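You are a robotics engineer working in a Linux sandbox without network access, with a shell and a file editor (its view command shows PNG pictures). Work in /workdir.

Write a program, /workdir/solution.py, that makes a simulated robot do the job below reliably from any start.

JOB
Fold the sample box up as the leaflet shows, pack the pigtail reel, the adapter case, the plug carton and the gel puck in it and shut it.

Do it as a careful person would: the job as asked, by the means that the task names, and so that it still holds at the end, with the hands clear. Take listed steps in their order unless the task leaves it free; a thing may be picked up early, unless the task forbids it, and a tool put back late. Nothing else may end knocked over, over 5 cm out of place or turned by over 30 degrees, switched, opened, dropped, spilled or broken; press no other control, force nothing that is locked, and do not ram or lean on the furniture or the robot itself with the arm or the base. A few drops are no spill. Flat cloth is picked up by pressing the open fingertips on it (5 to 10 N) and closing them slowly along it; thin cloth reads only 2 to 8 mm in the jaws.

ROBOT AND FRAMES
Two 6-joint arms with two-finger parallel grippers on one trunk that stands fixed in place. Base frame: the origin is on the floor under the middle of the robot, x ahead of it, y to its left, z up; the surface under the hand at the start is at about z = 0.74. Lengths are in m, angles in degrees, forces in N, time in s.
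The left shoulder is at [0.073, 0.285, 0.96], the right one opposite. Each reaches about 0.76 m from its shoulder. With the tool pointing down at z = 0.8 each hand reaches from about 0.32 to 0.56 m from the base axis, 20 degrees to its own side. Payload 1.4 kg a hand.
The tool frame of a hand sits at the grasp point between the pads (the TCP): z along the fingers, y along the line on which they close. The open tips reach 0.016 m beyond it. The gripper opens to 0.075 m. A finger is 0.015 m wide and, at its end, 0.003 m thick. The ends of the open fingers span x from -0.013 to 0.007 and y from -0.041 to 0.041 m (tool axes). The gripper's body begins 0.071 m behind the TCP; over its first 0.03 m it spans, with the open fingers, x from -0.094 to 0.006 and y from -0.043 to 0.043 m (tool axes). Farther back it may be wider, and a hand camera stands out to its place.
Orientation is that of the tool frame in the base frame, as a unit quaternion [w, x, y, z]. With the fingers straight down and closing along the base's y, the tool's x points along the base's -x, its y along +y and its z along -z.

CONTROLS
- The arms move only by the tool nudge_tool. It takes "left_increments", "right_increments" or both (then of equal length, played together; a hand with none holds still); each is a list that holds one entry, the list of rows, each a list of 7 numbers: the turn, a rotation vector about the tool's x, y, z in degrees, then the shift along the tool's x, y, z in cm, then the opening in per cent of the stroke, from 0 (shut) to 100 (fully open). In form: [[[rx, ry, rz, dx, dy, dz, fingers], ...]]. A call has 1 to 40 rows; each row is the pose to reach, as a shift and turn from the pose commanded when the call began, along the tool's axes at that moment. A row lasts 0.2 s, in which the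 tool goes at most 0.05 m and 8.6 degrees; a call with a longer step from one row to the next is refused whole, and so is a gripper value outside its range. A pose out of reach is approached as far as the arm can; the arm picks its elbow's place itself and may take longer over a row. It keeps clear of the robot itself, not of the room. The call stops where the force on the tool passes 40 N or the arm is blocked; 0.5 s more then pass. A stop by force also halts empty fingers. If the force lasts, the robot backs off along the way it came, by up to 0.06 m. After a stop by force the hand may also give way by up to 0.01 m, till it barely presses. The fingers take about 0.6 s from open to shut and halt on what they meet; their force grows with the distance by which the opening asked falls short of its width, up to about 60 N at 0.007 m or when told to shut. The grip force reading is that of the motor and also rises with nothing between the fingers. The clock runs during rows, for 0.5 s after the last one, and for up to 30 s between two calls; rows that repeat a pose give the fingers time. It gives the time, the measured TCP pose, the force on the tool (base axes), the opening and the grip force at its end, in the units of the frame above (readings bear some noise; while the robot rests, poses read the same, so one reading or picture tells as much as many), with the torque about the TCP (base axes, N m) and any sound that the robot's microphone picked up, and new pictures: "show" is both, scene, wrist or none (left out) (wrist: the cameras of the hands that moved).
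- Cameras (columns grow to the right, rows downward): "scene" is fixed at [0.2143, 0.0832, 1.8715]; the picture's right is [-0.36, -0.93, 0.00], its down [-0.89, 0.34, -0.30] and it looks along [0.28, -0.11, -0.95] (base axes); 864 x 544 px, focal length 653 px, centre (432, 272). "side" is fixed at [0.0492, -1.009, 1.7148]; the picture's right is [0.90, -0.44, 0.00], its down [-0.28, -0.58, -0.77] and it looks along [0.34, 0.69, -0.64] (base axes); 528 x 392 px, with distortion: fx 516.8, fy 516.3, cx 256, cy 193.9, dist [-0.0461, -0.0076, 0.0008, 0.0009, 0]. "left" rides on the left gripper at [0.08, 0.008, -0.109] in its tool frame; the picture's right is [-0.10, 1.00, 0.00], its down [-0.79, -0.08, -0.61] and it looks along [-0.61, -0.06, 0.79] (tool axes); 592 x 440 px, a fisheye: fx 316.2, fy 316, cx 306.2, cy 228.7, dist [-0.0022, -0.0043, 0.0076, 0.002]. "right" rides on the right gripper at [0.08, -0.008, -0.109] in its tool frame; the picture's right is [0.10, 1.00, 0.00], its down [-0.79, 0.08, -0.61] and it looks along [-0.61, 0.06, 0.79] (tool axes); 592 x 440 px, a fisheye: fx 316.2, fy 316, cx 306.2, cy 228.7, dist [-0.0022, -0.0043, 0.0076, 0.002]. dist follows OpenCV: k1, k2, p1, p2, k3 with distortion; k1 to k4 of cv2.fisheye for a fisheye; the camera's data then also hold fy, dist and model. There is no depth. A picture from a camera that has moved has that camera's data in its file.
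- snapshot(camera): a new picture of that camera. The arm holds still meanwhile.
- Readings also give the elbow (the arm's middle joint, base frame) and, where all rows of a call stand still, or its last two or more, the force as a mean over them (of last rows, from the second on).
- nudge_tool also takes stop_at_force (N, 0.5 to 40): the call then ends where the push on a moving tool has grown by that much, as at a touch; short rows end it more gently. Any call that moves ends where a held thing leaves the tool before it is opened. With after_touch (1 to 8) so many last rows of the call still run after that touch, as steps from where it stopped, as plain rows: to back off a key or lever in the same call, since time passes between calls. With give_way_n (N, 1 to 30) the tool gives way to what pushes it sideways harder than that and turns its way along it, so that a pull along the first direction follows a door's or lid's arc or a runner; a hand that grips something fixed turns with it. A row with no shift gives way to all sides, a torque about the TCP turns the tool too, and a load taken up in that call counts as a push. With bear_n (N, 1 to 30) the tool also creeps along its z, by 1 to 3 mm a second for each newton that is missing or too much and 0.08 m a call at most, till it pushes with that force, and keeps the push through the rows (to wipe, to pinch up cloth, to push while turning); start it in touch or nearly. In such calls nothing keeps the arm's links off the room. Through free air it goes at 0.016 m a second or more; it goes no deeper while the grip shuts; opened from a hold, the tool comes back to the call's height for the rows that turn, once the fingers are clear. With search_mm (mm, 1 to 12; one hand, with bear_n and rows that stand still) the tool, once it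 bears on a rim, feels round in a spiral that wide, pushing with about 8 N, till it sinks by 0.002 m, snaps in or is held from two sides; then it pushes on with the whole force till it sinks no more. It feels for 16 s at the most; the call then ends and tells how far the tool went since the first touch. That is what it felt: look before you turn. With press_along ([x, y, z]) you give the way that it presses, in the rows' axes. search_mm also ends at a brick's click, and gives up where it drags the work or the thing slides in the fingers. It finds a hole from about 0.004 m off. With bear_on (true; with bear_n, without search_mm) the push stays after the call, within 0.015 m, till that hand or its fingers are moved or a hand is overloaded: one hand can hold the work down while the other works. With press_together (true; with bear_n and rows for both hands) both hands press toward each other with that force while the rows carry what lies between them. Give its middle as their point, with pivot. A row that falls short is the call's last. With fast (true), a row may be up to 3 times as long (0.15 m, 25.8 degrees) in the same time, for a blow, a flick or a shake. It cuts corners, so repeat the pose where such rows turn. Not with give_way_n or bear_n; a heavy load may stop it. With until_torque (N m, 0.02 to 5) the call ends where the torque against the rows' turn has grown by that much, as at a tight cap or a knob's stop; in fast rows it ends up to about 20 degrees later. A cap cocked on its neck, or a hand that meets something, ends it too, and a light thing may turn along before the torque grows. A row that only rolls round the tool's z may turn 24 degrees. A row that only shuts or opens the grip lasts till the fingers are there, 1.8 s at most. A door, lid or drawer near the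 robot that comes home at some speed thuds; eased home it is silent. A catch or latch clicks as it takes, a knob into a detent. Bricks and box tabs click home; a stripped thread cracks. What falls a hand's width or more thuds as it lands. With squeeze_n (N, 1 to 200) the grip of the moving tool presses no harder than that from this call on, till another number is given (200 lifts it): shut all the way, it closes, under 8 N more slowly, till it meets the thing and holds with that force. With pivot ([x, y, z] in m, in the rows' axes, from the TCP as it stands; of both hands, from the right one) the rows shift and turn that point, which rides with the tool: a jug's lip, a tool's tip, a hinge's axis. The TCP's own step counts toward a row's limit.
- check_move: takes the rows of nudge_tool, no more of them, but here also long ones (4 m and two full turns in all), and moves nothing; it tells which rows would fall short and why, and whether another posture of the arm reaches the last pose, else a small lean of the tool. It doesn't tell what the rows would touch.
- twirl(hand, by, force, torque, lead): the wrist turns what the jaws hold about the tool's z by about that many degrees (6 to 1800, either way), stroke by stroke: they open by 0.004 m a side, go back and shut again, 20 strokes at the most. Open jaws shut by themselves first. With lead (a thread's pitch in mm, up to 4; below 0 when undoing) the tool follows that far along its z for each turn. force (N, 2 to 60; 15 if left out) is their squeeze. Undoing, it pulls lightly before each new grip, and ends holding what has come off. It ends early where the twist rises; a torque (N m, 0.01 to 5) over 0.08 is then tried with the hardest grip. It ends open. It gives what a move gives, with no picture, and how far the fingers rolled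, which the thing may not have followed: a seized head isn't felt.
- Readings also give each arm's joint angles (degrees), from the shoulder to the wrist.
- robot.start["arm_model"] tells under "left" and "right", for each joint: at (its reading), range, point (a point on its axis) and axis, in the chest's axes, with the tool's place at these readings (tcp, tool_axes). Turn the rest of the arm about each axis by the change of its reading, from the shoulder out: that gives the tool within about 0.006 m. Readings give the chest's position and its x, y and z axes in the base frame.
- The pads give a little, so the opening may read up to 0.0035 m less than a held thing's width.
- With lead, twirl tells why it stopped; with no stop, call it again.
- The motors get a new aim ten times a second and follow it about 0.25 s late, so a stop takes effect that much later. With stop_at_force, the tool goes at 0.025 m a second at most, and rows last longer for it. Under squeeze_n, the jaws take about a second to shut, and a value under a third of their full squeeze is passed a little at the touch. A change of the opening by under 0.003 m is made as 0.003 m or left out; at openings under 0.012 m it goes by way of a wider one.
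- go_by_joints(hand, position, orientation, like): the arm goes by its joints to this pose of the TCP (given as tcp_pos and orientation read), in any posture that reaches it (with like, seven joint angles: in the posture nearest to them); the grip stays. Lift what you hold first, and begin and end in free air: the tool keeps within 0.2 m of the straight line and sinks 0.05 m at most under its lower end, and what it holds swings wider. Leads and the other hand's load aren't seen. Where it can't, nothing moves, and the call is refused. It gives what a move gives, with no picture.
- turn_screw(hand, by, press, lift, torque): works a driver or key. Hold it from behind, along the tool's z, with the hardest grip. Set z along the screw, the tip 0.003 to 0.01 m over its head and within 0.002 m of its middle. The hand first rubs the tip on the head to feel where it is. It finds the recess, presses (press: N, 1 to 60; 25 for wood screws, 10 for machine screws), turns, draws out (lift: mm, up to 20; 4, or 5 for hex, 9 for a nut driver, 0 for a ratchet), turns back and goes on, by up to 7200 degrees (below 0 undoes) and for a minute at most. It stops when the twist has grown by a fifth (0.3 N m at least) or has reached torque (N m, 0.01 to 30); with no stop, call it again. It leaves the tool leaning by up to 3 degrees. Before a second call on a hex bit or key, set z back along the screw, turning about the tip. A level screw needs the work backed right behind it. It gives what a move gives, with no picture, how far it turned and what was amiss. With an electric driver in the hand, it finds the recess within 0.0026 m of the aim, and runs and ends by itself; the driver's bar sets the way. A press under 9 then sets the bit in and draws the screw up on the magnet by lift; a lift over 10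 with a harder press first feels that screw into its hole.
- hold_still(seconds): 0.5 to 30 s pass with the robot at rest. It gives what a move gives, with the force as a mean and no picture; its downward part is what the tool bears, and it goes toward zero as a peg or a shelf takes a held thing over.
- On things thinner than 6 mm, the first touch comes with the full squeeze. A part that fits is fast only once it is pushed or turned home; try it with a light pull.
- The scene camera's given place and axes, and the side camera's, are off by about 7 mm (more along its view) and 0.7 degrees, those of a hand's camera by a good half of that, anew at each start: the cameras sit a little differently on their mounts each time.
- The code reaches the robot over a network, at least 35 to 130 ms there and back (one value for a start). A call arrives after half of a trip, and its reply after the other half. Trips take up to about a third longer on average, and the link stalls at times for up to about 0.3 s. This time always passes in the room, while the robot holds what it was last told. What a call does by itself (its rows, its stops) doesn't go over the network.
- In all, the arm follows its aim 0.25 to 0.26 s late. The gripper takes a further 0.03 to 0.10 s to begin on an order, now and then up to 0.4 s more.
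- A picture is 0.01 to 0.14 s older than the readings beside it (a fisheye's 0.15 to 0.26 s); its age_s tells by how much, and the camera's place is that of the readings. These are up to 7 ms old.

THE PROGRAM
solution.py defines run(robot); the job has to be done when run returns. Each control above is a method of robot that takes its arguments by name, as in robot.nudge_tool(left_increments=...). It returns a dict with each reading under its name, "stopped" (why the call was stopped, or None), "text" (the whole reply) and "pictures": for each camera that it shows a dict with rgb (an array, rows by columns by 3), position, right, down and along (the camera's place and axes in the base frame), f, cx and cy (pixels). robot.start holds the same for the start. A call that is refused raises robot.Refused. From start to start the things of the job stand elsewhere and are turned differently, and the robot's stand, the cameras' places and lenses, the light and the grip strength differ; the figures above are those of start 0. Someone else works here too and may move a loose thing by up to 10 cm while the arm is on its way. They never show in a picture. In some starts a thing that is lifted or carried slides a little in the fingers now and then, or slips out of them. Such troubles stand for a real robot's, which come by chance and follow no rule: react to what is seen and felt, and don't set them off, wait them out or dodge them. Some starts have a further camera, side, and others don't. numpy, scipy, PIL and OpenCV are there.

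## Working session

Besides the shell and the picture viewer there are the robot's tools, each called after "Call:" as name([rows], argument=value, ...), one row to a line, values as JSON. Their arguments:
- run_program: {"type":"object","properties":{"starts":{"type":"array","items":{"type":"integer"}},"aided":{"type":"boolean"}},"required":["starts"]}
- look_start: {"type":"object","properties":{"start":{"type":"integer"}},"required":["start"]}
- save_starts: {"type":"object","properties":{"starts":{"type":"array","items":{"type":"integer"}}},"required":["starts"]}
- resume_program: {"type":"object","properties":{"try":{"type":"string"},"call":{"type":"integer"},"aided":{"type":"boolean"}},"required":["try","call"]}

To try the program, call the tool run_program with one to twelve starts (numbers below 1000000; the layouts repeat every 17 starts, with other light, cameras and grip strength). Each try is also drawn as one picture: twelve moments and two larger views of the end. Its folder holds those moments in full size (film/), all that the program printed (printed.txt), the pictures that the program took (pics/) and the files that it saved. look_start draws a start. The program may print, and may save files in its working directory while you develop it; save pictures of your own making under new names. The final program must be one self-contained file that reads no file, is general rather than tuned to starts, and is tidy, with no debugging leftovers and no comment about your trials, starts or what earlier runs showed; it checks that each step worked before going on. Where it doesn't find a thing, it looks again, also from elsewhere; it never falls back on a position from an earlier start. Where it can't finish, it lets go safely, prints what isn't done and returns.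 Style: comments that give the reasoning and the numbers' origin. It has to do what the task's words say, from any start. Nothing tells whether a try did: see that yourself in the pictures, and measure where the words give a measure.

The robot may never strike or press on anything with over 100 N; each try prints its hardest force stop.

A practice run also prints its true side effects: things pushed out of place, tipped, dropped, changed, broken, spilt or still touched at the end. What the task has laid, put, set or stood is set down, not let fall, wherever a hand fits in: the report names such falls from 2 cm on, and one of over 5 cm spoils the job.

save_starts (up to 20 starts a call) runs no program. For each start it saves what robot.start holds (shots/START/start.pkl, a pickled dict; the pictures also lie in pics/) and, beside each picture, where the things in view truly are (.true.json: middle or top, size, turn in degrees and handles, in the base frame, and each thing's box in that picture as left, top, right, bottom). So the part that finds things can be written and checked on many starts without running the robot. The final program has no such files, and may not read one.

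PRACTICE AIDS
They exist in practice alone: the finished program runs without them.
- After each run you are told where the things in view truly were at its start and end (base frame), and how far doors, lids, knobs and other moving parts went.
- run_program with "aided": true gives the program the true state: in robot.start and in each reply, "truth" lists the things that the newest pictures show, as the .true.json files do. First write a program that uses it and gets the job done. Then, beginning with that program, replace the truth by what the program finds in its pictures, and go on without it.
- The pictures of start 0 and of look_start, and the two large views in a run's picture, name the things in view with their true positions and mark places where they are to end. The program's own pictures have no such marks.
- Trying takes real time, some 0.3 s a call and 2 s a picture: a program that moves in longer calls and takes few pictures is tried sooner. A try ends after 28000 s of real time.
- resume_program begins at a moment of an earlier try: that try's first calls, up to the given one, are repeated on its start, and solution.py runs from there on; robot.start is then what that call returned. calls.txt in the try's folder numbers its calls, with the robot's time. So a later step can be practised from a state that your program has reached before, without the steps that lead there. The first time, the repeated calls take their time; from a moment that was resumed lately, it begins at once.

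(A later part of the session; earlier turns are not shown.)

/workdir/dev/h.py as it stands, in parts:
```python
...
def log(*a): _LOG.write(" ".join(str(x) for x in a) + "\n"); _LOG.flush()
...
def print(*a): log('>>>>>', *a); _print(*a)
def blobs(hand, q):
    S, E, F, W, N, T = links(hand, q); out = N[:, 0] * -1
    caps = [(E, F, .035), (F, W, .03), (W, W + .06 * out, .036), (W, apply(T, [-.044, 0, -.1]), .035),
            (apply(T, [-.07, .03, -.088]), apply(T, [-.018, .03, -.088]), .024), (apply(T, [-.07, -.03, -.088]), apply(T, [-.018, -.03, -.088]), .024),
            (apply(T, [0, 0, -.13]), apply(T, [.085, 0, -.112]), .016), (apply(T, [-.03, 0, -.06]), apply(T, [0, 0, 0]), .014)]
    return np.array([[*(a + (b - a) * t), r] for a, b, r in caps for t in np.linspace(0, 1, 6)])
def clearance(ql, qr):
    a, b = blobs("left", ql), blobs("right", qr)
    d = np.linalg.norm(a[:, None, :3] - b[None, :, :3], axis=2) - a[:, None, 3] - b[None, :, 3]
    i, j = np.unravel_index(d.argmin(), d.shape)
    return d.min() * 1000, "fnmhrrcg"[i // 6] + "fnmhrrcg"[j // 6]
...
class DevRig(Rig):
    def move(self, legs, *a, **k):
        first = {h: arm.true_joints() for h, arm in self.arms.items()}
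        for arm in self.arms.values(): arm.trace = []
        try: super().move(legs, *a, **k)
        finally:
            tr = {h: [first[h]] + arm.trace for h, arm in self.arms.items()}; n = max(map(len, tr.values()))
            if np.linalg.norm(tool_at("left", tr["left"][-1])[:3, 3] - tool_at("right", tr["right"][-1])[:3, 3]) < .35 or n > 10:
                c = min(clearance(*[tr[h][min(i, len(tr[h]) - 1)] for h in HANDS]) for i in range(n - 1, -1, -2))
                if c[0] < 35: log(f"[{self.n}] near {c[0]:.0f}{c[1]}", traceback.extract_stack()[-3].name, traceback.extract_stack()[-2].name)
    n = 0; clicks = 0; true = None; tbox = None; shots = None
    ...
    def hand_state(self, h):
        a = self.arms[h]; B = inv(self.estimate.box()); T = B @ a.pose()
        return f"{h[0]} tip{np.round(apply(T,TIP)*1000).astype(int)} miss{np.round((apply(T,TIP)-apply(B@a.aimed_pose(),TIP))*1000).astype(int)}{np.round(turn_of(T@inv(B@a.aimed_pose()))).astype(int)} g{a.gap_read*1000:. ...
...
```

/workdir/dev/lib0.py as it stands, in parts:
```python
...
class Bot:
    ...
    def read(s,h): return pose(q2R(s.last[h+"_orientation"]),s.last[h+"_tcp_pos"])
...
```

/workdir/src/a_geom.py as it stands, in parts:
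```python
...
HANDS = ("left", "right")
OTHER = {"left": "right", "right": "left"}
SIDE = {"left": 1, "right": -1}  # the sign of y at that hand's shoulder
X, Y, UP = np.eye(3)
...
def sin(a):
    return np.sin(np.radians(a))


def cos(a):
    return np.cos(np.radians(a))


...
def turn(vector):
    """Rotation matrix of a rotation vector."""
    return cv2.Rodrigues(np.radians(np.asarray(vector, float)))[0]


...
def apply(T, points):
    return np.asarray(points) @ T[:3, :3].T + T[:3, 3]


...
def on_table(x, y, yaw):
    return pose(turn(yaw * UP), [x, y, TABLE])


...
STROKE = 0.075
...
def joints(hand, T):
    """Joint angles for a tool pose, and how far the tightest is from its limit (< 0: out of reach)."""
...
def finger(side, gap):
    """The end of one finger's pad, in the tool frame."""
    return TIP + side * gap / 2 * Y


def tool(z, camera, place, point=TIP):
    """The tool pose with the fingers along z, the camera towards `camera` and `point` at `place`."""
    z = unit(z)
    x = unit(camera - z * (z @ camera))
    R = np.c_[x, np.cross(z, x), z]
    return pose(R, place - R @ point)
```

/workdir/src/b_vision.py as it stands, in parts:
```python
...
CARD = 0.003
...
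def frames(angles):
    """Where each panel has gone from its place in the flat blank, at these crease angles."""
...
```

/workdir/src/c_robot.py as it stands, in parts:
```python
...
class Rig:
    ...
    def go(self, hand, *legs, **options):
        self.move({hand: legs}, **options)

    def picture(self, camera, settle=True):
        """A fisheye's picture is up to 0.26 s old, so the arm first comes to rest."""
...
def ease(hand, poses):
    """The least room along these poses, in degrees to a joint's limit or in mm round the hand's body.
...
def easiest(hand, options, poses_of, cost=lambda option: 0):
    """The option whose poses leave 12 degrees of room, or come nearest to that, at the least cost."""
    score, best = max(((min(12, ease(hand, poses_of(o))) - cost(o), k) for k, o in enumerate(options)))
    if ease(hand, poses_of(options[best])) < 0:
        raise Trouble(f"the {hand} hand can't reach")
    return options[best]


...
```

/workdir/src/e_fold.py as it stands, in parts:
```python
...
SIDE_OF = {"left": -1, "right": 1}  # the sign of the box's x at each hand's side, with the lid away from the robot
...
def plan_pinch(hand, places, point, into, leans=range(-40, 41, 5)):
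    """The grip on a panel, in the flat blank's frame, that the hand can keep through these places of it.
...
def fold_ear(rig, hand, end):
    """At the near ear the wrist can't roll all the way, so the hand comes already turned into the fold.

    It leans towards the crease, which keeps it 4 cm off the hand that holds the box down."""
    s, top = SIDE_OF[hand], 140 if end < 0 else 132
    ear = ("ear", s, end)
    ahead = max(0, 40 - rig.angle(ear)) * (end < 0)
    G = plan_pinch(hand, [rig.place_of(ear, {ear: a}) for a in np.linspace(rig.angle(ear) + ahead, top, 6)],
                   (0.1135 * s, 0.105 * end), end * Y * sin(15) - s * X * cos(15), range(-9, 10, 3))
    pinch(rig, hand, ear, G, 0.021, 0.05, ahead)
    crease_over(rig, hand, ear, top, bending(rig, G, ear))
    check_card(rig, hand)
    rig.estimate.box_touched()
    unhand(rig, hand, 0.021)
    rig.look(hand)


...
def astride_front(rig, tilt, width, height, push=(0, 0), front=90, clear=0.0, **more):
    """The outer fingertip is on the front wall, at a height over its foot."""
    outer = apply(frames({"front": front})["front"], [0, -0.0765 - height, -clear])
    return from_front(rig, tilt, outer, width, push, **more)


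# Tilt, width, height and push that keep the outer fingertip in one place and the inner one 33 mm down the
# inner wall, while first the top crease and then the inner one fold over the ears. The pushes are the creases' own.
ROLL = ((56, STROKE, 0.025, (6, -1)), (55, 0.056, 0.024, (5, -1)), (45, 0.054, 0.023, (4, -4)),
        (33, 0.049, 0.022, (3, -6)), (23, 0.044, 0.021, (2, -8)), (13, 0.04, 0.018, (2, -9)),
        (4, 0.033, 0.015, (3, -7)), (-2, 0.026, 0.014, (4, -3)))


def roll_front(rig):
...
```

```bash
cd /workdir && cat > t19.py <<'E'
exec(open('L.py').read())
class R:
    def __init__(s,B,A): s.B,s.A=B,A
    def place_of(s,panel="base",angles=()): return s.B@frames({**s.A,**dict(angles)})[panel]
def best(hand, places, point, into, leans=range(-40,41,5)):
    def grip(o):
        z=turn(o[0]*UP)@into; return tool(z,o[1]*np.cross(UP,z),np.array([*point,CARD/2]))
    opts=[(l,f) for l in leans for f in (-1,1)]
    e=[ease(hand,[P@grip(o) for P in places]) for o in opts]
    k=max(range(len(opts)),key=lambda k:min(12,e[k])-abs(opts[k][0])/8); return f"{e[k]:.0f}({opts[k][0]})"
def ear_lift(hand,B):
    s=SIDE_OF[hand]; ear,gap=("ear",s,1),0.045
    corner,inward=np.array([s*0.1296,0.1156,0.0007]),np.array([-0.89*s,-0.45,0])
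    def T(o,angle):
        lean,flip=o
        z=(inward*sin(8)-UP*cos(8))*cos(lean)+np.cross(UP,inward)*sin(lean); x=flip*np.cross(inward*cos(8)+UP*sin(8),z)
        point=finger(-np.sign(np.cross(z,x)@inward),gap)
        return B@tool(z,x,apply(frames({ear:angle})[ear],corner),point)
    opts=[(l,f) for l in range(-24,25,3) for f in (-1,1)]; e=[ease(hand,[T(o,a) for a in (0,50)]) for o in opts]
    k=max(range(len(opts)),key=lambda k:min(12,e[k])-abs(opts[k][0])/3); return f"{e[k]:.0f}({opts[k][0]})"
for x,y,yaw in [(0.39,-0.035,-92),(0.39,-0.035,-100),(0.39,-0.06,-92),(0.39,-0.085,-92),(0.39,-0.06,-100),(0.38,-0.05,-104),(0.37,-0.035,-92),(0.37,-0.07,-96),(0.39,0,-90)]:
    B=on_table(x,y,yaw); out=[]
    for hand in HANDS:
        s=SIDE_OF[hand]; side=("side",s); r=R(B,{})
        out.append(hand[0]+" lift "+ear_lift(hand,B))
        out.append("side "+best(hand,[r.place_of(side,{side:a}) for a in (35,90,132)],(0.1135*s,0.103),-s*X))
        r=R(B,{side:84})
        for end,top,a0 in ((1,132,0),(-1,140,40)):
            ear=("ear",s,end)
            out.append(f"ear{end} "+best(hand,[r.place_of(ear,{ear:a}) for a in np.linspace(a0,top,6)],(0.1135*s,0.105*end),end*Y*sin(15)-s*X*cos(15),range(-9,10,3)))
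    print((x,y,yaw),*out, "wing", apply(B,[[-0.124,0.168,0],[-0.124,0.2435,0],[-0.07,0.301,0]])[:,:2].round(3).tolist())
E
python3 t19.py
```

```text
(0.39, -0.035, -92) l lift 17(6) side 12(35) ear1 14(0) ear-1 18(0) r lift 23(0) side 17(-25) ear1 12(6) ear-1 14(0) wing [[0.562, 0.083], [0.638, 0.08], [0.693, 0.024]]
(0.39, -0.035, -100) l lift 20(12) side 12(35) ear1 8(-6) ear-1 12(9) r lift 30(0) side 12(-25) ear1 18(0) ear-1 22(0) wing [[0.577, 0.058], [0.651, 0.045], [0.699, -0.018]]
(0.39, -0.06, -92) l lift 20(9) side 6(40) ear1 16(0) ear-1 22(0) r lift 24(0) side 18(-20) ear1 11(9) ear-1 12(-3) wing [[0.562, 0.058], [0.638, 0.055], [0.693, -0.001]]
(0.39, -0.085, -92) l lift 22(12) side -7(40) ear1 19(0) ear-1 24(0) r lift 25(0) side 14(-15) ear1 7(9) ear-1 12(-9) wing [[0.562, 0.033], [0.638, 0.03], [0.693, -0.026]]
(0.39, -0.06, -100) l lift 23(15) side 6(35) ear1 9(-3) ear-1 12(3) r lift 30(0) side 17(-25) ear1 14(0) ear-1 22(0) wing [[0.577, 0.033], [0.651, 0.02], [0.699, -0.043]]
(0.38, -0.05, -104) l lift 24(15) side 12(35) ear1 6(-6) ear-1 10(9) r lift 35(0) side 15(-25) ear1 21(0) ear-1 14(0) wing [[0.573, 0.03], [0.646, 0.011], [0.689, -0.055]]
(0.37, -0.035, -92) l lift 22(3) side 12(35) ear1 15(0) ear-1 18(0) r lift 28(0) side 13(-20) ear1 12(3) ear-1 14(0) wing [[0.542, 0.083], [0.618, 0.08], [0.673, 0.024]]
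(0.37, -0.07, -96) l lift 21(9) side 6(40) ear1 15(0) ear-1 19(0) r lift 32(0) side 19(-20) ear1 13(6) ear-1 14(3) wing [[0.55, 0.036], [0.625, 0.028], [0.677, -0.032]]
(0.39, 0, -90) l lift 23(3) side 15(30) ear1 12(0) ear-1 17(0) r lift 23(-3) side 15(-30) ear1 12(0) ear-1 17(0) wing [[0.558, 0.124], [0.634, 0.124], [0.691, 0.07]]
```

```bash
cd /workdir && ./lgf 445 562 1 190 | grep -v "look\|held thing" | cut -c1-175 | head -50
```

```text
[455] roll 56: l tip[  0 -56  59] miss[0 0 2][ 0 -1  0] g74.7/1 F[ 0 -5  2] e[7 7 0]1 front=89/38 top=49/54 E+-=96/84 E--=96/81
[457] roll 55: l tip[  0 -61  48] miss[ 0  1 -1][ 0 -1  0] g56.1/1 F[ 2 -4  1] e[7 7 0]1 front=92/38 E+-=100/84 E--=100/81
[459] roll 45: l tip[  0 -59  46] miss[ 0 -1  2][ 1 -1  0] g52.9/0 F[ 1 -5  3] e[7 7 0]1 top=50/54 inner=11/0
[461] roll 33: l tip[  0 -59  41] miss[ 0 -2  4][ 1 -1  0] g49.0/0 F[ 1 -6  6] e[7 7 0]1 front=92/38 top=66/54 S+=84/82 E+-=103/84 S-=84/82 E--=103/81
[463] roll 23: l tip[  0 -60  28] miss[ 0 -2 -3][0 0 0] g44.5/1 F[ 1 -3  6] e[7 7 0]1 top=93/54 S+=92/82 E+-=100/84 S-=92/82 E--=100/81
[465] roll 13: l tip[  0 -58  25] miss[0 0 1][ 1 -1  0] g38.4/9 F[ 0 -2 12] e[7 7 0]1 top=88/54 inner=30/0
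[468] roll 4: l tip[  1 -60  19] miss[1 2 1][ 1 -1  0] g32.3/3 F[ 2 -3  7] e[7 7 0]1 top=98/54 inner=38/0 S+=90/82 E+-=90/84 S-=90/82 E--=90/81
[470] roll -2: l tip[  1 -62  17] miss[1 3 2][ 2 -1  0] g26.6/4 F[ 2 -6  4] e[7 7 0]1 inner=49/0
[475] squeezed: l tip[  0 -70  18] miss[0 3 3][ 2 -1  0] g11.2/27 F[ 1 -4  2] e[ 7  7 -1]1 top=69/54 inner=105/0 S+=88/82 S-=88/82
[481] dragged 24: l tip[  0 -72   9] miss[ 0  1 -6][1 0 0] g10.9/10 F[ 0 -2 15] e[7 7 0]1 inner=107/0
[487] squeezed: l tip[  3 -72  17] miss[ 3  1 -7][1 0 0] g8.9/27 F[ 4 -2 -2] box 0.382 0.024 3 y179 t2 e[ 7  6 -3]0 top=72/54 back=2/0
[493] dragged 24: l tip[  3 -74   9] miss[  3  -1 -14][0 0 0] g9.2/14 F[ 0 -2 13] e[7 6 0]0 back=0/0
[499] squeezed: l tip[  8 -73  19] miss[  8   0 -10][ 0 -2  0] g9.0/27 F[ 4 -2 -3] box 0.381 0.025 6 y179 t4 e[ 8  5 -6]0 top=75/54 inner=106/0 back=4/0 S+=88/82 S-=88/82 E-+=
[505] dragged 24: l tip[  7 -75   7] miss[  7  -2 -23][ 0 -1  0] g9.2/11 F[ 1 -2 10] e[8 5 0]0 top=78/54 inner=103/0 back=0/0
>>>>> While rolling the front wall over: the tabs haven't clicked into their slots.
[520] survey: 366/13 278/0 374/0 e[7 8 0]1 front=90/90 top=78/57 inner=101/29 S-=89/83
[533] roll 56: l tip[  1 -56  57] miss[1 1 0][ 1 -1  0] g75.0/0 F[ 0 -5  2] e[7 8 0]1 
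[535] roll 55: l tip[  2 -61  45] miss[ 2  1 -4][ 0 -1  0] g56.1/1 F[ 3 -3  1] e[8 8 0]1 
[537] roll 45: l tip[  2 -58  35] miss[ 2  1 -8][0 0 0] g53.2/0 F[ 0 -2 -1] e[8 8 0]1 inner=100/26
[539] roll 33: l tip[  3 -57  25] miss[  3   0 -12][-1  0  0] g49.2/0 F[0 0 0] e[8 8 0]1 
[541] roll 23: l tip[  6 -61  12] miss[  6  -4 -19][-2 -1  0] g45.1/0 F[2 0 1] e[8 8 0]1 
[543] roll 13: l tip[  5 -61   5] miss[  5  -2 -19][-1 -1  0] g41.3/0 F[ 2 -2  1] e[8 8 0]1 
[545] roll 4: l tip[  3 -59   3] miss[  3   2 -15][ 1 -1  0] g33.3/0 F[ 2 -3  0] e[8 8 0]1 
[547] roll -2: l tip[  3 -62   4] miss[  3   3 -11][ 1 -1  0] g26.2/3 F[ 2 -5 -2] e[ 8  8 -1]1 
[551] !! None ['heard: click, click']
[552] squeezed: l tip[  4 -71   9] miss[ 4  2 -7][ 1 -1  0] g8.9/28 F[ 2 -2 -2] box 0.378 0.013 3 y180 t2 e[ 8  8 -3]1 top=80/62 back=2/0 E-+=77/77
[554] dragged 1: l tip[  3 -72   7] miss[ 3  1 -8][ 0 -1  0] g9.2/13 F[-1  0 -3] box 0.378 0.013 1 y180 t1 e[ 8  8 -1]1 back=1/0 E-+=76/77
[558] !! anchor [-1.2  1.8  0.1 -0.6 -0.9 -1.8]: e[8 8 0]1 top=80/82 inner=99/98 S+=89/89 E+-=90/90 S-=89/89 E--=90/90
[560] !! anchor [-0.   1.7  0.1 -0.7 -0.9 -0.1]: e[8 8 0]1 
[561] !! anchor [-0.   1.7  0.1 -0.7 -0.9 -0.1]: e[8 8 0]1 
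```

```bash
cd /workdir && ./lgf 440 545 2 200 | grep -v "held thing" | head -40
```

```text
[441] roll -2: l tip[  2 -61  13] miss[ 2  4 -2][2 0 0] g26.4/4 F[ 1 -5  1] e[ 1 -3  0]-1 front=91/43 top=92/53 inner=62/0 E+-=92/84 E--=92/81
[446] squeezed: l tip[  2 -71  15] miss[ 2  2 -1][1 0 0] g8.7/27 F[ 1 -2  0] e[ 1 -3 -1]-1 top=73/53 inner=107/0 E+-=90/84 E--=90/81 E-+=76/77
[452] dragged 24: l tip[  1 -72  11] miss[ 1  1 -4][1 1 0] g9.3/13 F[ 1 -2 17] e[ 1 -3  0]-1 top=80/53 inner=100/0
[453] !! None ['heard: click, click']
[457] !! anchor [ 0.4  1.6 -0.3  0.1 -0.   0.4]: e[ 1 -3 -1]-1 front=90/90 top=80/82 inner=99/98 S+=89/89 E+-=90/90 S-=89/89 E--=90/90
[462] survey: 400/1 319/1 363/0 e[ 2 -2 -1]-1 S+=89/88
=== mark front_rolled call 463 t=638
[466] look right 162/2 r tip[ 10 -74  64] miss[ 0 -1  2][0 0 0] g34.4/0 F[0 0 1] e[ 2 -2 -1]-1 
[469] look right 164/2 r tip[ 10 -75  58] miss[ 1 -1 -1][0 0 0] g34.4/0 F[1 1 0] e[ 2 -2 -1]-1 
[472] pinched: r tip[  2 -70  18] miss[ 2  3 -5][ 1 -1  0] g8.7/55 F[3 2 0] box 0.390 0.031 2 y-178 t1 e[ 1  1 -2]-1 
[475] held: r tip[  5  90 149] miss[ 5  2 -3][-1 -1  1] g8.7/56 F[-2 -1  8] box 0.392 -0.045 77 y179 t86 e[ -1  77 -77]2 top=76/81 inner=105/98 back=86/0 lid=21/-0 E++=89/78 E-+=79/77
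[477] !! anchor [-0.1  1.6 -0.4  0.3 -0.1 -0.2]: e[-4  0  0]0 inner=103/98 back=37/36 E++=84/78 E-+=84/77
[483] survey: 388/26 248/6 194/19 e[1 0 0]-1 front=90/92 back=37/53 S-=89/88
=== mark back_up call 484 t=672
[487] look left 246/23 l tip[  7 -69  62] miss[ 0  2 -1][0 0 0] g32.9/0 F[0 0 1] e[1 0 0]-1 
[490] look left 242/23 l tip[  7 -71  61] miss[0 0 1][0 0 0] g32.9/0 F[0 0 1] e[1 0 0]-1 
[493] pinched: l tip[  0 -70  23] miss[0 3 0][0 0 0] g8.7/54 F[2 0 3] e[ 1  0 -1]-1 inner=105/98
[496] look left 150/4 l tip[  0 -73  25] miss[-1 -2  1][-1  0  0] g8.7/55 F[2 1 2] box 0.424 0.024 13 y131 t9 e[ 1 -3  1]-0 front=90/89 back=37/52
[499] look right 226/7 r tip[-138  203  150] miss[-4  2 -4][ 1  0 -1] g40.0/0 F[0 0 1] box 0.423 0.024 13 y131 t9 e[3 0 0]0 lid=20/-5
[502] look right 184/106 r tip[-129  202  140] miss[-1  1  2][0 1 0] g40.0/0 F[-1 -1  0] box 0.423 0.024 13 y131 t9 e[3 0 0]0 
>>>>> While folding the wings and the flap in: the box isn't as it was last seen.
[522] survey: 400/10 202/5 221/6 e[ 1 -2  0]-1 back=37/55 lid=20/-3 flap=0/6 W+=1/-3 W-=0/-6
[525] look left 199/10 l tip[  7 -69  65] miss[0 5 1][0 0 0] g34.4/0 F[-1  1  1] e[ 1 -2  0]-0 E--=90/88 W-=0/-8
[528] look left 252/8 l tip[  6 -71  62] miss[0 1 2][0 0 0] g34.4/0 F[0 0 0] e[ 1 -2  0]-0 
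[531] pinched: l tip[  1 -72  24] miss[1 1 1][0 0 0] g8.7/54 F[1 0 4] e[ 1 -3  0]-0 inner=106/98
[534] look left 145/3 l tip[  0 -73  26] miss[-1 -1  2][0 1 0] g8.4/55 F[2 1 2] box 0.423 0.023 15 y131 t11 e[ 3 -3  0]0 top=73/80
[537] look right 194/85 r tip[-134  203  148] miss[ 0  1 -2][0 0 0] g40.0/0 F[1 0 1] box 0.423 0.023 15 y131 t11 e[ 3 -2  0]-0 
[540] look right 191/88 r tip[-132  198  141] miss[-2  1 -2][0 0 0] g40.0/0 F[ 0 -1  1] box 0.423 0.023 15 y131 t11 e[ 3 -2  0]-0 E+-=90/88
>>>>> While folding the wings and the flap in: the box isn't as it was last seen.
```

```bash
cd /workdir && grep -h "dragged" runs/059*/log.txt runs/064*/log.txt runs/072_start[56]/log.txt | sed -E 's/box [0-9. -]+ y-?[0-9]+ t0 //' | cut -c1-130 | head -12; for d in runs/059* runs/064_start[012] runs/075_start7; do grep -A0 "held" $d/log.txt | grep "back=8" | sed -E 's/.*(t8[0-9])/\1/' | cut -c1-150;  grep -o "E[+-]+=[0-9]*" $d/log.txt | tail -40 | awk -F= '$2>70 && $2<88{print}' | head -3 | tr '\n' ' '; echo; done
cat > t20.py <<'E'
exec(open('L.py').read())
src=open('dev/h.py').read(); exec(src[src.index('def blobs'):src.index('_row =')])
def presser(hand,B,point,lean):
    def target(o,h=0.0):
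        z=turn(-o[0]*Y)@(-UP*cos(lean)-SIDE[hand]*Y*sin(lean)); return tool(z,o[1]*X,apply(B,[*point,CARD+0.001+h]))
    w=easiest(hand,[(p,f) for p in range(-10,31,5) for f in (-1,1)],lambda o:[target(o),target(o,.04)],lambda o:abs(o[0])/5)
    return joints(hand,target(w))[0]
for pl in [(0.39,-0.035,-92),(0.375,-0.06,-101)]:
  B=on_table(*pl)
  for hand in HANDS:
    s=SIDE_OF[hand]; side=("side",s)
    for end in (1,-1):
      ear=("ear",s,end); out=[]
      for top in (132,140,146,152):
        places=[B@frames({side:84,ear:a})[ear] for a in np.linspace(40,top,8)]
        try: G=plan_pinch(hand,places,(0.1135*s,0.105*end),end*Y*sin(15)-s*X*cos(15),range(-9,10,3))
        except Trouble: out.append(f"{top}: --"); continue
        cs=[]
        for py in (0,-0.04*end):
            qp=presser(OTHER[hand],B,(-0.04*s,py),29)
            c=min(clearance(*[(joints(hand,P@G)[0],qp),(qp,joints(hand,P@G)[0])][hand=="right"]) for P in places); cs.append(f"{c[0]:.0f}{c[1]}")
        out.append(f"{top}: e{ease(hand,[P@G for P in places]):.0f} {cs}")
      G0=G; e0=[round(ease(hand,[B@frames({side:84,ear:a})[ear]@G])) for a in (-5,20,40)]
      print(pl[2],hand,end,*out,e0)
E
python3 t20.py
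```

```text
[480] dragged 24: l tip[  3 -73   8] miss[ 3  0 -7][1 0 0] g9.0/14 F[ 1 -2 17] e[-4 -6  0]-2 top=80/55 inner=100/0
[556] dragged 20: l tip[  2 -72  14] miss[ 2  1 -2][1 0 0] g9.4/12 F[ 1 -2 15] e[ 3 -3  0]-1 top=80/50 inner=100/0
[465] dragged 16: l tip[  2 -72  13] miss[ 2  1 -3][1 0 0] g9.2/14 F[-1 -1 13] e[10 -2  0]-0 top=80/52 inner=100/0
[507] dragged 20: l tip[  1 -72  14] miss[ 1  1 -1][1 0 0] g9.3/14 F[ 0 -1 16] e[ 2 12  0]2 top=80/48 inner=100/0 S+=89/80 S-=89/8
[678] dragged 16: l tip[  1 -70  16] miss[1 3 1][1 0 0] g9.1/13 F[-1 -1 12] e[ 0 10  0]1 top=80/49 inner=100/0 S+=89/81 S-=89/81 E
[535] dragged 24: l tip[  2 -72  12] miss[ 2  1 -4][0 0 0] g9.0/12 F[-1 -2 17] e[ 2 -3  0]-1 top=72/47 inner=108/0
[550] dragged 24: l tip[  4 -72  14] miss[ 4  1 -9][1 0 1] g9.0/11 F[ 4 -3 11] e[ 4 -5  0]-2 
[565] dragged 24: l tip[  7 -74   8] miss[  7  -1 -21][ 0 -1  1] g9.0/8 F[ 0 -1 11] e[ 5 -6  0]-2 top=71/47 inner=109/0 back=0/0
[620] dragged 24: l tip[  6 -72   2] miss[  6   1 -13][0 0 0] g9.0/13 F[ 0  0 12] e[ 3 -4  0]-1 back=0/0
[632] dragged 24: l tip[  6 -73   6] miss[  6   0 -18][0 0 1] g9.0/12 F[ 1 -2 10] e[ 4 -5  0]-1 back=0/0
[644] dragged 24: l tip[  6 -75   8] miss[  6  -2 -22][0 0 1] g9.0/12 F[ 1 -2  7] e[ 4 -6  0]-2 inner=109/59 back=0/0
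[712] dragged 24: l tip[  3 -72   3] miss[  3   1 -13][0 0 0] g9.0/13 F[ 0 -2 14] e[ 2 -3  0]-1 back=0/0
t84 e[-13  75 -77]-1 inner=100/98 back=84/0 E++=89/83 E-+=89/81
E-+=81 E-+=81 E++=81 
t83 e[  0  78 -77]-1 back=83/0 E++=89/82 E-+=89/82
E-+=81 E-+=81 E++=81 
t83 e[ 10  81 -76]3 top=78/81 inner=102/98 back=83/0 E++=89/82 E-+=89/81
E-+=81 E-+=81 E++=81 
t83 e[  1  98 -77]3 back=83/0 E++=89/82 E-+=89/81
E-+=81 E-+=81 E++=81 
t86 e[ 12  75 -77]2 top=72/81 inner=108/98 back=86/0 lid=20/-0 E++=89/78 E-+=79/77
E-+=77 E++=77 E++=76 
-92 left 1 132: e14 ['50rr', '54rr'] 140: e10 ['31rr', '36rr'] 146: e3 ['31rr', '35rr'] 152: -- [26, 19, 20]
-92 left -1 132: e18 ['73rr', '94rr'] 140: e18 ['73rr', '94rr'] 146: e18 ['73rr', '94rr'] 152: e18 ['74rr', '94rr'] [-30, -3, 18]
-92 right 1 132: e12 ['42rr', '47rr'] 140: e6 ['36rr', '41rr'] 146: -- 152: -- [39, 38, 39]
-92 right -1 132: e14 ['74rr', '93cr'] 140: e14 ['73rr', '93cr'] 146: e14 ['74rr', '93cr'] 152: e14 ['74rr', '93cr'] [-35, -7, 14]
-101 left 1 132: e11 ['27rr', '32rr'] 140: e2 ['27rr', '31rr'] 146: -- 152: -- [15, 11, 13]
-101 left -1 132: e12 ['66rr', '87rr'] 140: e12 ['66rr', '87rr'] 146: e12 ['66rr', '88rr'] 152: e12 ['66rr', '87rr'] [-37, -9, 12]
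-101 right 1 132: e16 ['62rr', '70rr'] 140: e13 ['44rr', '51rr'] 146: e6 ['44rr', '51rr'] 152: e0 ['44rr', '51rr'] [48, 47, 47]
-101 right -1 132: e15 ['80rr', '84cr'] 140: e13 ['80rr', '84cr'] 146: e11 ['74rr', '78cr'] 152: e11 ['74rr', '78cr'] [-23, -1, 11]
```

```bash
cd /workdir && for d in runs/072_start6 runs/075_start6 runs/059_start8 runs/064_start0; do echo "## $d"; awk '/mark front_up/,/dragged/' $d/log.txt | grep "held:\|roll\|squeezed\|dragged\|survey" | grep -v "!!" | sed -E 's/box [0-9. -]+ y-?[0-9]+ t0 //; s/ e\[[^]]*\]-?[0-9]+//; s/ miss\[[^]]*\]\[[^]]*\]//; s/(=-?[0-9]+)\/-?[0-9]+/\1/g; s/ E[-+]+=[0-9]+//g' | cut -c1-120 | head -12; done; grep "mark front_curled" runs/075_start[567]/log.txt
```

```text
## runs/072_start6
[486] held: l tip[   2 -106   38] g2.5/27 F[0 1 6] top=80 inner=6 S-=79
[493] survey: 334/3 289/0 286/0 front=50 top=45 inner=1
[510] roll 56: l tip[  1 -56  56] g74.7/1 F[ 0 -5  1] front=90
[512] roll 55: l tip[  1 -66  51] g60.1/15 F[  2 -10   6] front=75 top=62 inner=4
[514] roll 45: l tip[  1 -64  45] g55.5/12 F[ 0 -6  4] front=71 top=77 inner=9 S-=80
[516] roll 33: l tip[  1 -64  39] g50.5/10 F[ 0 -4  6] front=68 top=91 inner=12 S+=87 S-=87
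[518] roll 23: l tip[  2 -65  32] g45.9/14 F[ 2 -4 11] top=72 inner=46 S+=91 S-=91
[520] roll 13: l tip[  2 -63  29] g42.2/14 F[ 2 -4 14] front=75 top=40 inner=84 S+=92 S-=92
[522] roll 4: l tip[  2 -59  26] g38.4/23 F[ 1 -4 12] front=84 top=16 inner=111 S-=87
[524] roll -2: l tip[  2 -58  24] g36.9/23 F[ 1 -4  6] front=88 top=18 inner=113
[529] squeezed: l tip[  3 -71  14] g8.7/27 F[ 3 -4  0] front=90 top=68 inner=112 S+=88
[535] dragged 24: l tip[  2 -72  12] g9.0/12 F[-1 -2 17] top=72 inner=108
## runs/075_start6
[409] held: l tip[   0 -107   34] g2.5/27 F[ 0 -2  4] front=41 top=90 inner=6
[416] survey: 337/5 261/10 278/0 front=43 top=51 inner=1
[427] roll 56: l tip[  1 -56  58] g74.7/1 F[ 0 -5  2] front=90 top=48
[429] roll 55: l tip[  1 -61  48] g56.1/1 F[ 2 -2  1] top=50 inner=2
[431] roll 45: l tip[  0 -58  47] g53.0/0 F[ 1 -4  2] front=92 top=53 inner=10
[433] roll 33: l tip[  0 -59  43] g49.3/0 F[ 1 -5  5] inner=24
[435] roll 23: l tip[  1 -59  38] g45.3/0 F[ 2 -5 11] front=91 inner=40 S+=83 S-=83
[437] roll 13: l tip[  1 -58  20] g38.7/1 F[ 0 -1  6] top=72 inner=59 S+=87 S-=87
[439] roll 4: l tip[  1 -60  14] g32.9/2 F[ 1 -4  5] front=88 top=88 inner=55 S+=89 S-=89
[441] roll -2: l tip[  2 -61  13] g26.4/4 F[ 1 -5  1] front=91 top=92 inner=62
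[446] squeezed: l tip[  2 -71  15] g8.7/27 F[ 1 -2  0] top=73 inner=107
[452] dragged 24: l tip[  1 -72  11] g9.3/13 F[ 1 -2 17] top=80 inner=100
## runs/059_start8
[432] held: l tip[   4 -111   34] g2.5/25 F[0 0 6] front=40 top=94 inner=3
[439] survey: 344/13 236/1 242/0 front=40 top=53 inner=1
[453] roll 56: l tip[  2 -57  56] g74.8/1 F[-1 -5  1] front=89 top=50 S+=72
[455] roll 55: l tip[  3 -60  47] g56.3/1 F[ 2 -3  1]
[457] roll 45: l tip[  2 -58  46] g53.3/0 F[ 1 -4  3] front=92 top=53 inner=10 S+=76
[459] roll 33: l tip[  2 -59  42] g49.3/0 F[ 0 -6  6] top=57 inner=20 S+=80 S-=83
[461] roll 23: l tip[  2 -59  37] g45.4/0 F[ 2 -4 11] front=91 top=61 inner=32 S+=85
[463] roll 13: l tip[  3 -58  15] g39.1/2 F[ 2 -1  5] top=98 S+=90 S-=90
[466] roll 4: l tip[  4 -60  12] g32.1/3 F[ 1 -3  5] inner=46
[469] roll -2: l tip[  3 -62  10] g25.8/5 F[ 1 -6  0] inner=57
[474] squeezed: l tip[  3 -72  11] g8.8/29 F[ 2 -2  1] top=75 inner=105
[480] dragged 24: l tip[  3 -73   8] g9.0/14 F[ 1 -2 17] top=80 inner=100
## runs/064_start0
[512] held: l tip[   0 -104   39] g2.6/26 F[ 1 -1  6] top=80 inner=6
[519] survey: 341/9 289/2 283/0 front=44 top=45 inner=1
[530] roll 56: l tip[  2 -55  58] g74.6/1 F[ 0 -4  1] front=92 top=44
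[532] roll 55: l tip[  2 -68  52] g58.0/18 F[ 4 -9  6] front=72 top=65 inner=5
[535] roll 45: l tip[  2 -57  44] g53.3/0 F[-1 -3  2] front=92 top=60
[537] roll 33: l tip[  1 -58  42] g49.1/0 F[ 1 -6  6] top=62 inner=13 S+=83 S-=83
[539] roll 23: l tip[  2 -58  39] g43.7/0 F[ 1 -6 12] top=59 inner=30
[541] roll 13: l tip[  2 -57  40] g39.8/0 F[ 3 -7 15] front=91 top=58 inner=38
[543] roll 4: l tip[  2 -60  18] g31.2/2 F[ 1 -2  5] top=84 inner=58 S+=89 S-=89
[546] roll -2: l tip[  2 -62  16] g25.7/4 F[ 1 -6  2] top=93 inner=59
[551] squeezed: l tip[  2 -71  16] g8.8/29 F[ 2 -4  1] top=76 inner=104
[556] dragged 20: l tip[  2 -72  14] g9.4/12 F[ 1 -2 15] top=80 inner=100
runs/075_start5/log.txt:=== mark front_curled call 421 t=577
runs/075_start6/log.txt:=== mark front_curled call 417 t=581
runs/075_start7/log.txt:=== mark front_curled call 442 t=597
```

```bash
cd /workdir && python3 - <<'E'
p='src/e_fold.py'; s=open(p).read()
s=s.replace('''# inner wall, while first the top crease and then the inner one fold over the ears. The pushes are the creases' own.
ROLL = ((56, STROKE, 0.025, (6, -1)), (55, 0.056, 0.024, (5, -1)), (45, 0.054, 0.023, (4, -4)),
        (33, 0.049, 0.022, (3, -6)), (23, 0.044, 0.021, (2, -8)), (13, 0.04, 0.018, (2, -9)),
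        (4, 0.033, 0.015, (3, -7)), (-2, 0.026, 0.014, (4, -3)))
''','''# inner wall, while first the top crease and then the inner one fold over the ears. The pushes are the creases' own.
# The jaws close with the hand lying so flat that the inner fingertip passes 0.01 m over the inner wall's edge.
ROLL = ((66, STROKE, 0.026, (6, -1)), (66, 0.054, 0.025, (5, -1)), (55, 0.055, 0.024, (5, -1)),
        (45, 0.054, 0.023, (4, -4)), (33, 0.049, 0.022, (3, -6)), (23, 0.044, 0.021, (2, -8)),
        (13, 0.04, 0.018, (2, -9)), (4, 0.033, 0.015, (3, -7)), (-2, 0.026, 0.014, (4, -3)))
''')
s=s.replace('''    It leans towards the crease, which keeps it 4 cm off the hand that holds the box down."""
    s, top = SIDE_OF[hand], 140 if end < 0 else 132
''','''    It leans towards the crease, which keeps it 3 cm off the hand that holds the box down.
    An ear that springs back to less than 80 degrees stands out over the next wall's crease and jams it."""
    s, top = SIDE_OF[hand], 141
''')
open(p,'w').write(s)
E
cat > dev/g3.py <<'E'

def seat_tabs(rig):
    def squeeze(tilt, width, height, force, down=1, wait=4):
        leg = astride_front(rig, tilt, width, height, (2, -down), gap=0, wait=wait)
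        rig.go("left", leg, sliding=True, squeeze_n=force)
        rig.picture("left", False); t = rig.true
        log(f"  sq tilt {tilt} h {height} N {force} down {down}: front {t['front']} top {t['top']} inner {t['inner']} t{rig.tbox['tilt']} clicks {rig.clicks}", rig.hand_state("left"))
        if rig.clicks >= 2: raise SystemExit
    try:
        h = 0.014
        squeeze(2, 0.018, h, 40); squeeze(6, 0.012, h, 40); squeeze(6, 0.01, h, 200, wait=8)
        squeeze(-2, 0.01, h, 30)
        squeeze(-8, 0.01, h, 30, 8); squeeze(-14, 0.01, h, 30, 12); squeeze(-14, 0.01, h, 30, 20)
        squeeze(0, 0.01, h, 30, 8); squeeze(0, 0.01, h, 5, 1)
        squeeze(0, 0.01, 0.034, 5, -2); squeeze(0, 0.01, 0.034, 15, 1); squeeze(0, 0.01, 0.034, 15, 16); squeeze(0, 0.01, 0.034, 15, 26)
    except SystemExit: pass
    raise KeyError("end")
STAGES = STAGES[:7]
E
./mk g3; echo "075_start7 front_curled" > resume.txt
```

```text
(no output)
```

Call:
resume_program(try="075_start7", call=442, aided=true)

```text
start 7: the program ran to its end; ended at 640 s after 43 calls; force stops 0; side effects: wb box is still touched; wb box front is still touched; wb box inner is still touched; picture: runs/076_start7/film.png
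truly, at the start (base frame, m): sample box middle [0.366, -0.05, 0.741], turned -63.0 degrees; pigtail reel middle [0.508, 0.291, 0.75], turned -121.0 degrees; sample box inside top [0.368, -0.049, 0.743], turned -63.0 degrees; adapter case middle [0.547, -0.228, 0.75], turned 85.0 degrees; plug carton middle [0.42, 0.207, 0.749], turned 70.0 degrees; gel puck middle [0.293, -0.284, 0.749], turned 16.0 degrees; sample box left side middle [0.314, 0.052, 0.741], turned to 0.0 degrees (shut 90.0, open 0.0); sample box left back ear middle [0.402, 0.096, 0.741], turned to 0.0 degrees (shut 90.0, open 0.0); sample box left front ear middle [0.224, 0.005, 0.741], turned to 0.0 degrees (shut 90.0, open 0.0); sample box back wall middle [0.455, -0.005, 0.741], turned to 0.0 degrees (shut 90.0, open 0.0); sample box left lid wing middle [0.494, 0.132, 0.741], turned to 0.0 degrees (shut 90.0, open 0.0); sample box front wall middle [0.278, -0.095, 0.741], turned to 0.0 degrees (shut 90.0, open 0.0); sample box wall top middle [0.255, -0.107, 0.741], turned to 0.0 degrees (shut 90.0, open 0.0); sample box right front ear middle [0.327, -0.198, 0.741], turned to 0.0 degrees (shut 90.0, open 0.0); sample box inner wall middle [0.232, -0.118, 0.741], turned to 0.0 degrees (shut 90.0, open 0.0); sample box right side middle [0.418, -0.152, 0.741], turned to -0.0 degrees (shut 90.0, open 0.0)
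truly, at the end (base frame, m): sample box middle [0.383, 0.023, 0.741], turned 178.0 degrees; pigtail reel middle [0.354, 0.428, 0.75], turned -34.0 degrees; sample box inside top [0.383, 0.021, 0.743], turned 178.0 degrees; adapter case middle [0.434, -0.429, 0.75], turned -1.0 degrees; plug carton middle [0.456, 0.431, 0.749], turned -1.0 degrees; gel puck middle [0.354, -0.43, 0.749], turned 0.0 degrees; sample box inner wall middle [0.385, 0.093, 0.765], turned to 99.3 degrees (shut 90.0, open 0.0); sample box front wall middle [0.385, 0.099, 0.764], turned to 90.6 degrees (shut 90.0, open 0.0); sample box wall top middle [0.385, 0.096, 0.787], turned to 81.2 degrees (shut 90.0, open 0.0); sample box back wall middle [0.38, -0.076, 0.741], turned to 0.0 degrees (shut 90.0, open 0.0); sample box left front ear middle [0.448, 0.094, 0.765], turned to 90.0 degrees (shut 90.0, open 0.0); sample box right back ear middle [0.313, -0.054, 0.764], turned to 76.4 degrees (shut 90.0, open 0.0); sample box right front ear middle [0.321, 0.098, 0.765], turned to 90.0 degrees (shut 90.0, open 0.0); sample box left back ear middle [0.448, -0.058, 0.764], turned to 76.5 degrees (shut 90.0, open 0.0); sample box left side middle [0.475, 0.02, 0.764], turned to 88.8 degrees (shut 90.0, open 0.0); sample box right side middle [0.291, 0.026, 0.764], turned to 88.8 degrees (shut 90.0, open 0.0)
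truly, parts that move: sample box left side turns from 90 (shut) to 0 (open) degrees: 0 at the start, 0 to 145 on the way, 88.8 at the end; sample box left back ear turns from 90 (shut) to 0 (open) degrees: 0 at the start, -26.9 to 133.2 on the way, 76.5 at the end; sample box left front ear turns from 90 (shut) to 0 (open) degrees: 0 at the start, -24.6 to 139.1 on the way, 90 at the end; sample box back wall turns from 90 (shut) to 0 (open) degrees: 0 at the start, -6.5 to 2 on the way, 0 at the end; sample box left lid wing turns from 90 (shut) to 0 (open) degrees: 0 at the start, 0 to 0.1 on the way, 0.1 at the end; sample box front wall turns from 90 (shut) to 0 (open) degrees: 0 at the start, 0 to 91.7 on the way, 90.6 at the end; sample box wall top turns from 90 (shut) to 0 (open) degrees: 0 at the start, 0 to 98.7 on the way, 81.2 at the end; sample box right front ear turns from 90 (shut) to 0 (open) degrees: 0 at the start, -23.9 to 139.8 on the way, 90 at the end
```

```bash
cd /workdir && cat > lr <<'E'
#!/bin/bash
# lr [N-th last run] [regex]: terse log
d=$(ls -d /workdir/runs/*|tail -${1:-1}|head -1)
grep -v "held thing left\|again False" $d/log.txt | grep "${2:-.}" | sed -E 's/box [0-9. -]+ y-?[0-9]+ t0 //; s/ e\[[^]]*\]-?[0-9]+//; s/(=-?[0-9]+)\/-?[0-9]+/\1/g' | cut -c1-${3:-170}
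E
chmod +x lr; ./lr 1 "roll\|sq\|>>>\|!!"
```

```text
[455] roll 66: l tip[  1 -63  54] miss[ 1  0 -8][-2 -1  0] g74.7/1 F[-1 -5  1] front=84 E+-=88 E--=89
[457] roll 66: l tip[ -1 -67  45] miss[-1  0 -6][-1  0  0] g56.1/1 F[ 1 -2  1] 
[459] roll 55: l tip[ -3 -61  49] miss[-3  2  1][1 0 0] g56.1/1 F[ 0 -4 -1] front=90 inner=2 E+-=97 E--=97
[461] roll 45: l tip[ -3 -59  46] miss[-3  0  2][1 0 0] g53.1/0 F[ 0 -4  3] front=92 top=53 inner=9 E+-=100 E--=100
[463] roll 33: l tip[ -3 -59  38] miss[-3 -1  2][0 0 0] g49.2/0 F[-1 -2  2] front=91 top=74 S+=86 S-=86
[465] roll 23: l tip[ -2 -61  25] miss[-2 -3 -6][0 0 0] g45.3/1 F[ 1 -2  5] top=98 inner=12 S+=91 E+-=94 S-=91 E--=94
[467] roll 13: l tip[ -2 -58  19] miss[-2  0 -5][1 0 0] g40.0/2 F[ 1 -1  7] inner=25
[470] roll 4: l tip[ -2 -60  16] miss[-2  1 -2][1 0 0] g31.3/3 F[ 0 -3  8] inner=42 E+-=91 E--=91
[473] roll -2: l tip[ -2 -63  14] miss[-2  2 -1][ 1 -1  0] g25.2/4 F[ 2 -6  4] inner=54
  sq tilt 2 h 0.014 N 40 down 1: front 88.5 top 84.9 inner 79.2 t0 clicks 0 l tip[ -2 -67  16] miss[-2  2  0][1 0 0] g17.5/31 F[-2 -3  1]
  sq tilt 6 h 0.014 N 40 down 1: front 89.0 top 73.1 inner 98.7 t0 clicks 0 l tip[ -2 -69  16] miss[-2  3  0][0 0 0] g12.9/33 F[-1 -2 -1]
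  sq tilt 6 h 0.014 N 200 down 1: front 89.3 top 70.7 inner 103.9 t0 clicks 0 l tip[ -2 -70  16] miss[-2  3  0][0 0 0] g11.2/56 F[-1  0  1]
  sq tilt -2 h 0.014 N 30 down 1: front 90.4 top 71.3 inner 108.8 t0 clicks 0 l tip[ -2 -72  16] miss[-2  1  0][1 0 0] g8.9/27 F[-1 -3  1]
  sq tilt -8 h 0.014 N 30 down 8: front 90.6 top 76.5 inner 103.9 t0 clicks 0 l tip[ -2 -73  15] miss[-2  1  0][ 2 -1  1] g10.0/34 F[ 3 -7  8]
[484] !! None ['heard: click, click']
  sq tilt -14 h 0.014 N 30 down 12: front 90.6 top 81.2 inner 99.3 t0 clicks 2 l tip[ -2 -74  14] miss[-2  0 -1][ 2 -2  1] g13.3/30 F[ 2 -8 14]
  File "solution.py", line 2052, in front_rolled
    roll_front(rig)
  File "solution.py", line 1699, in roll_front
```

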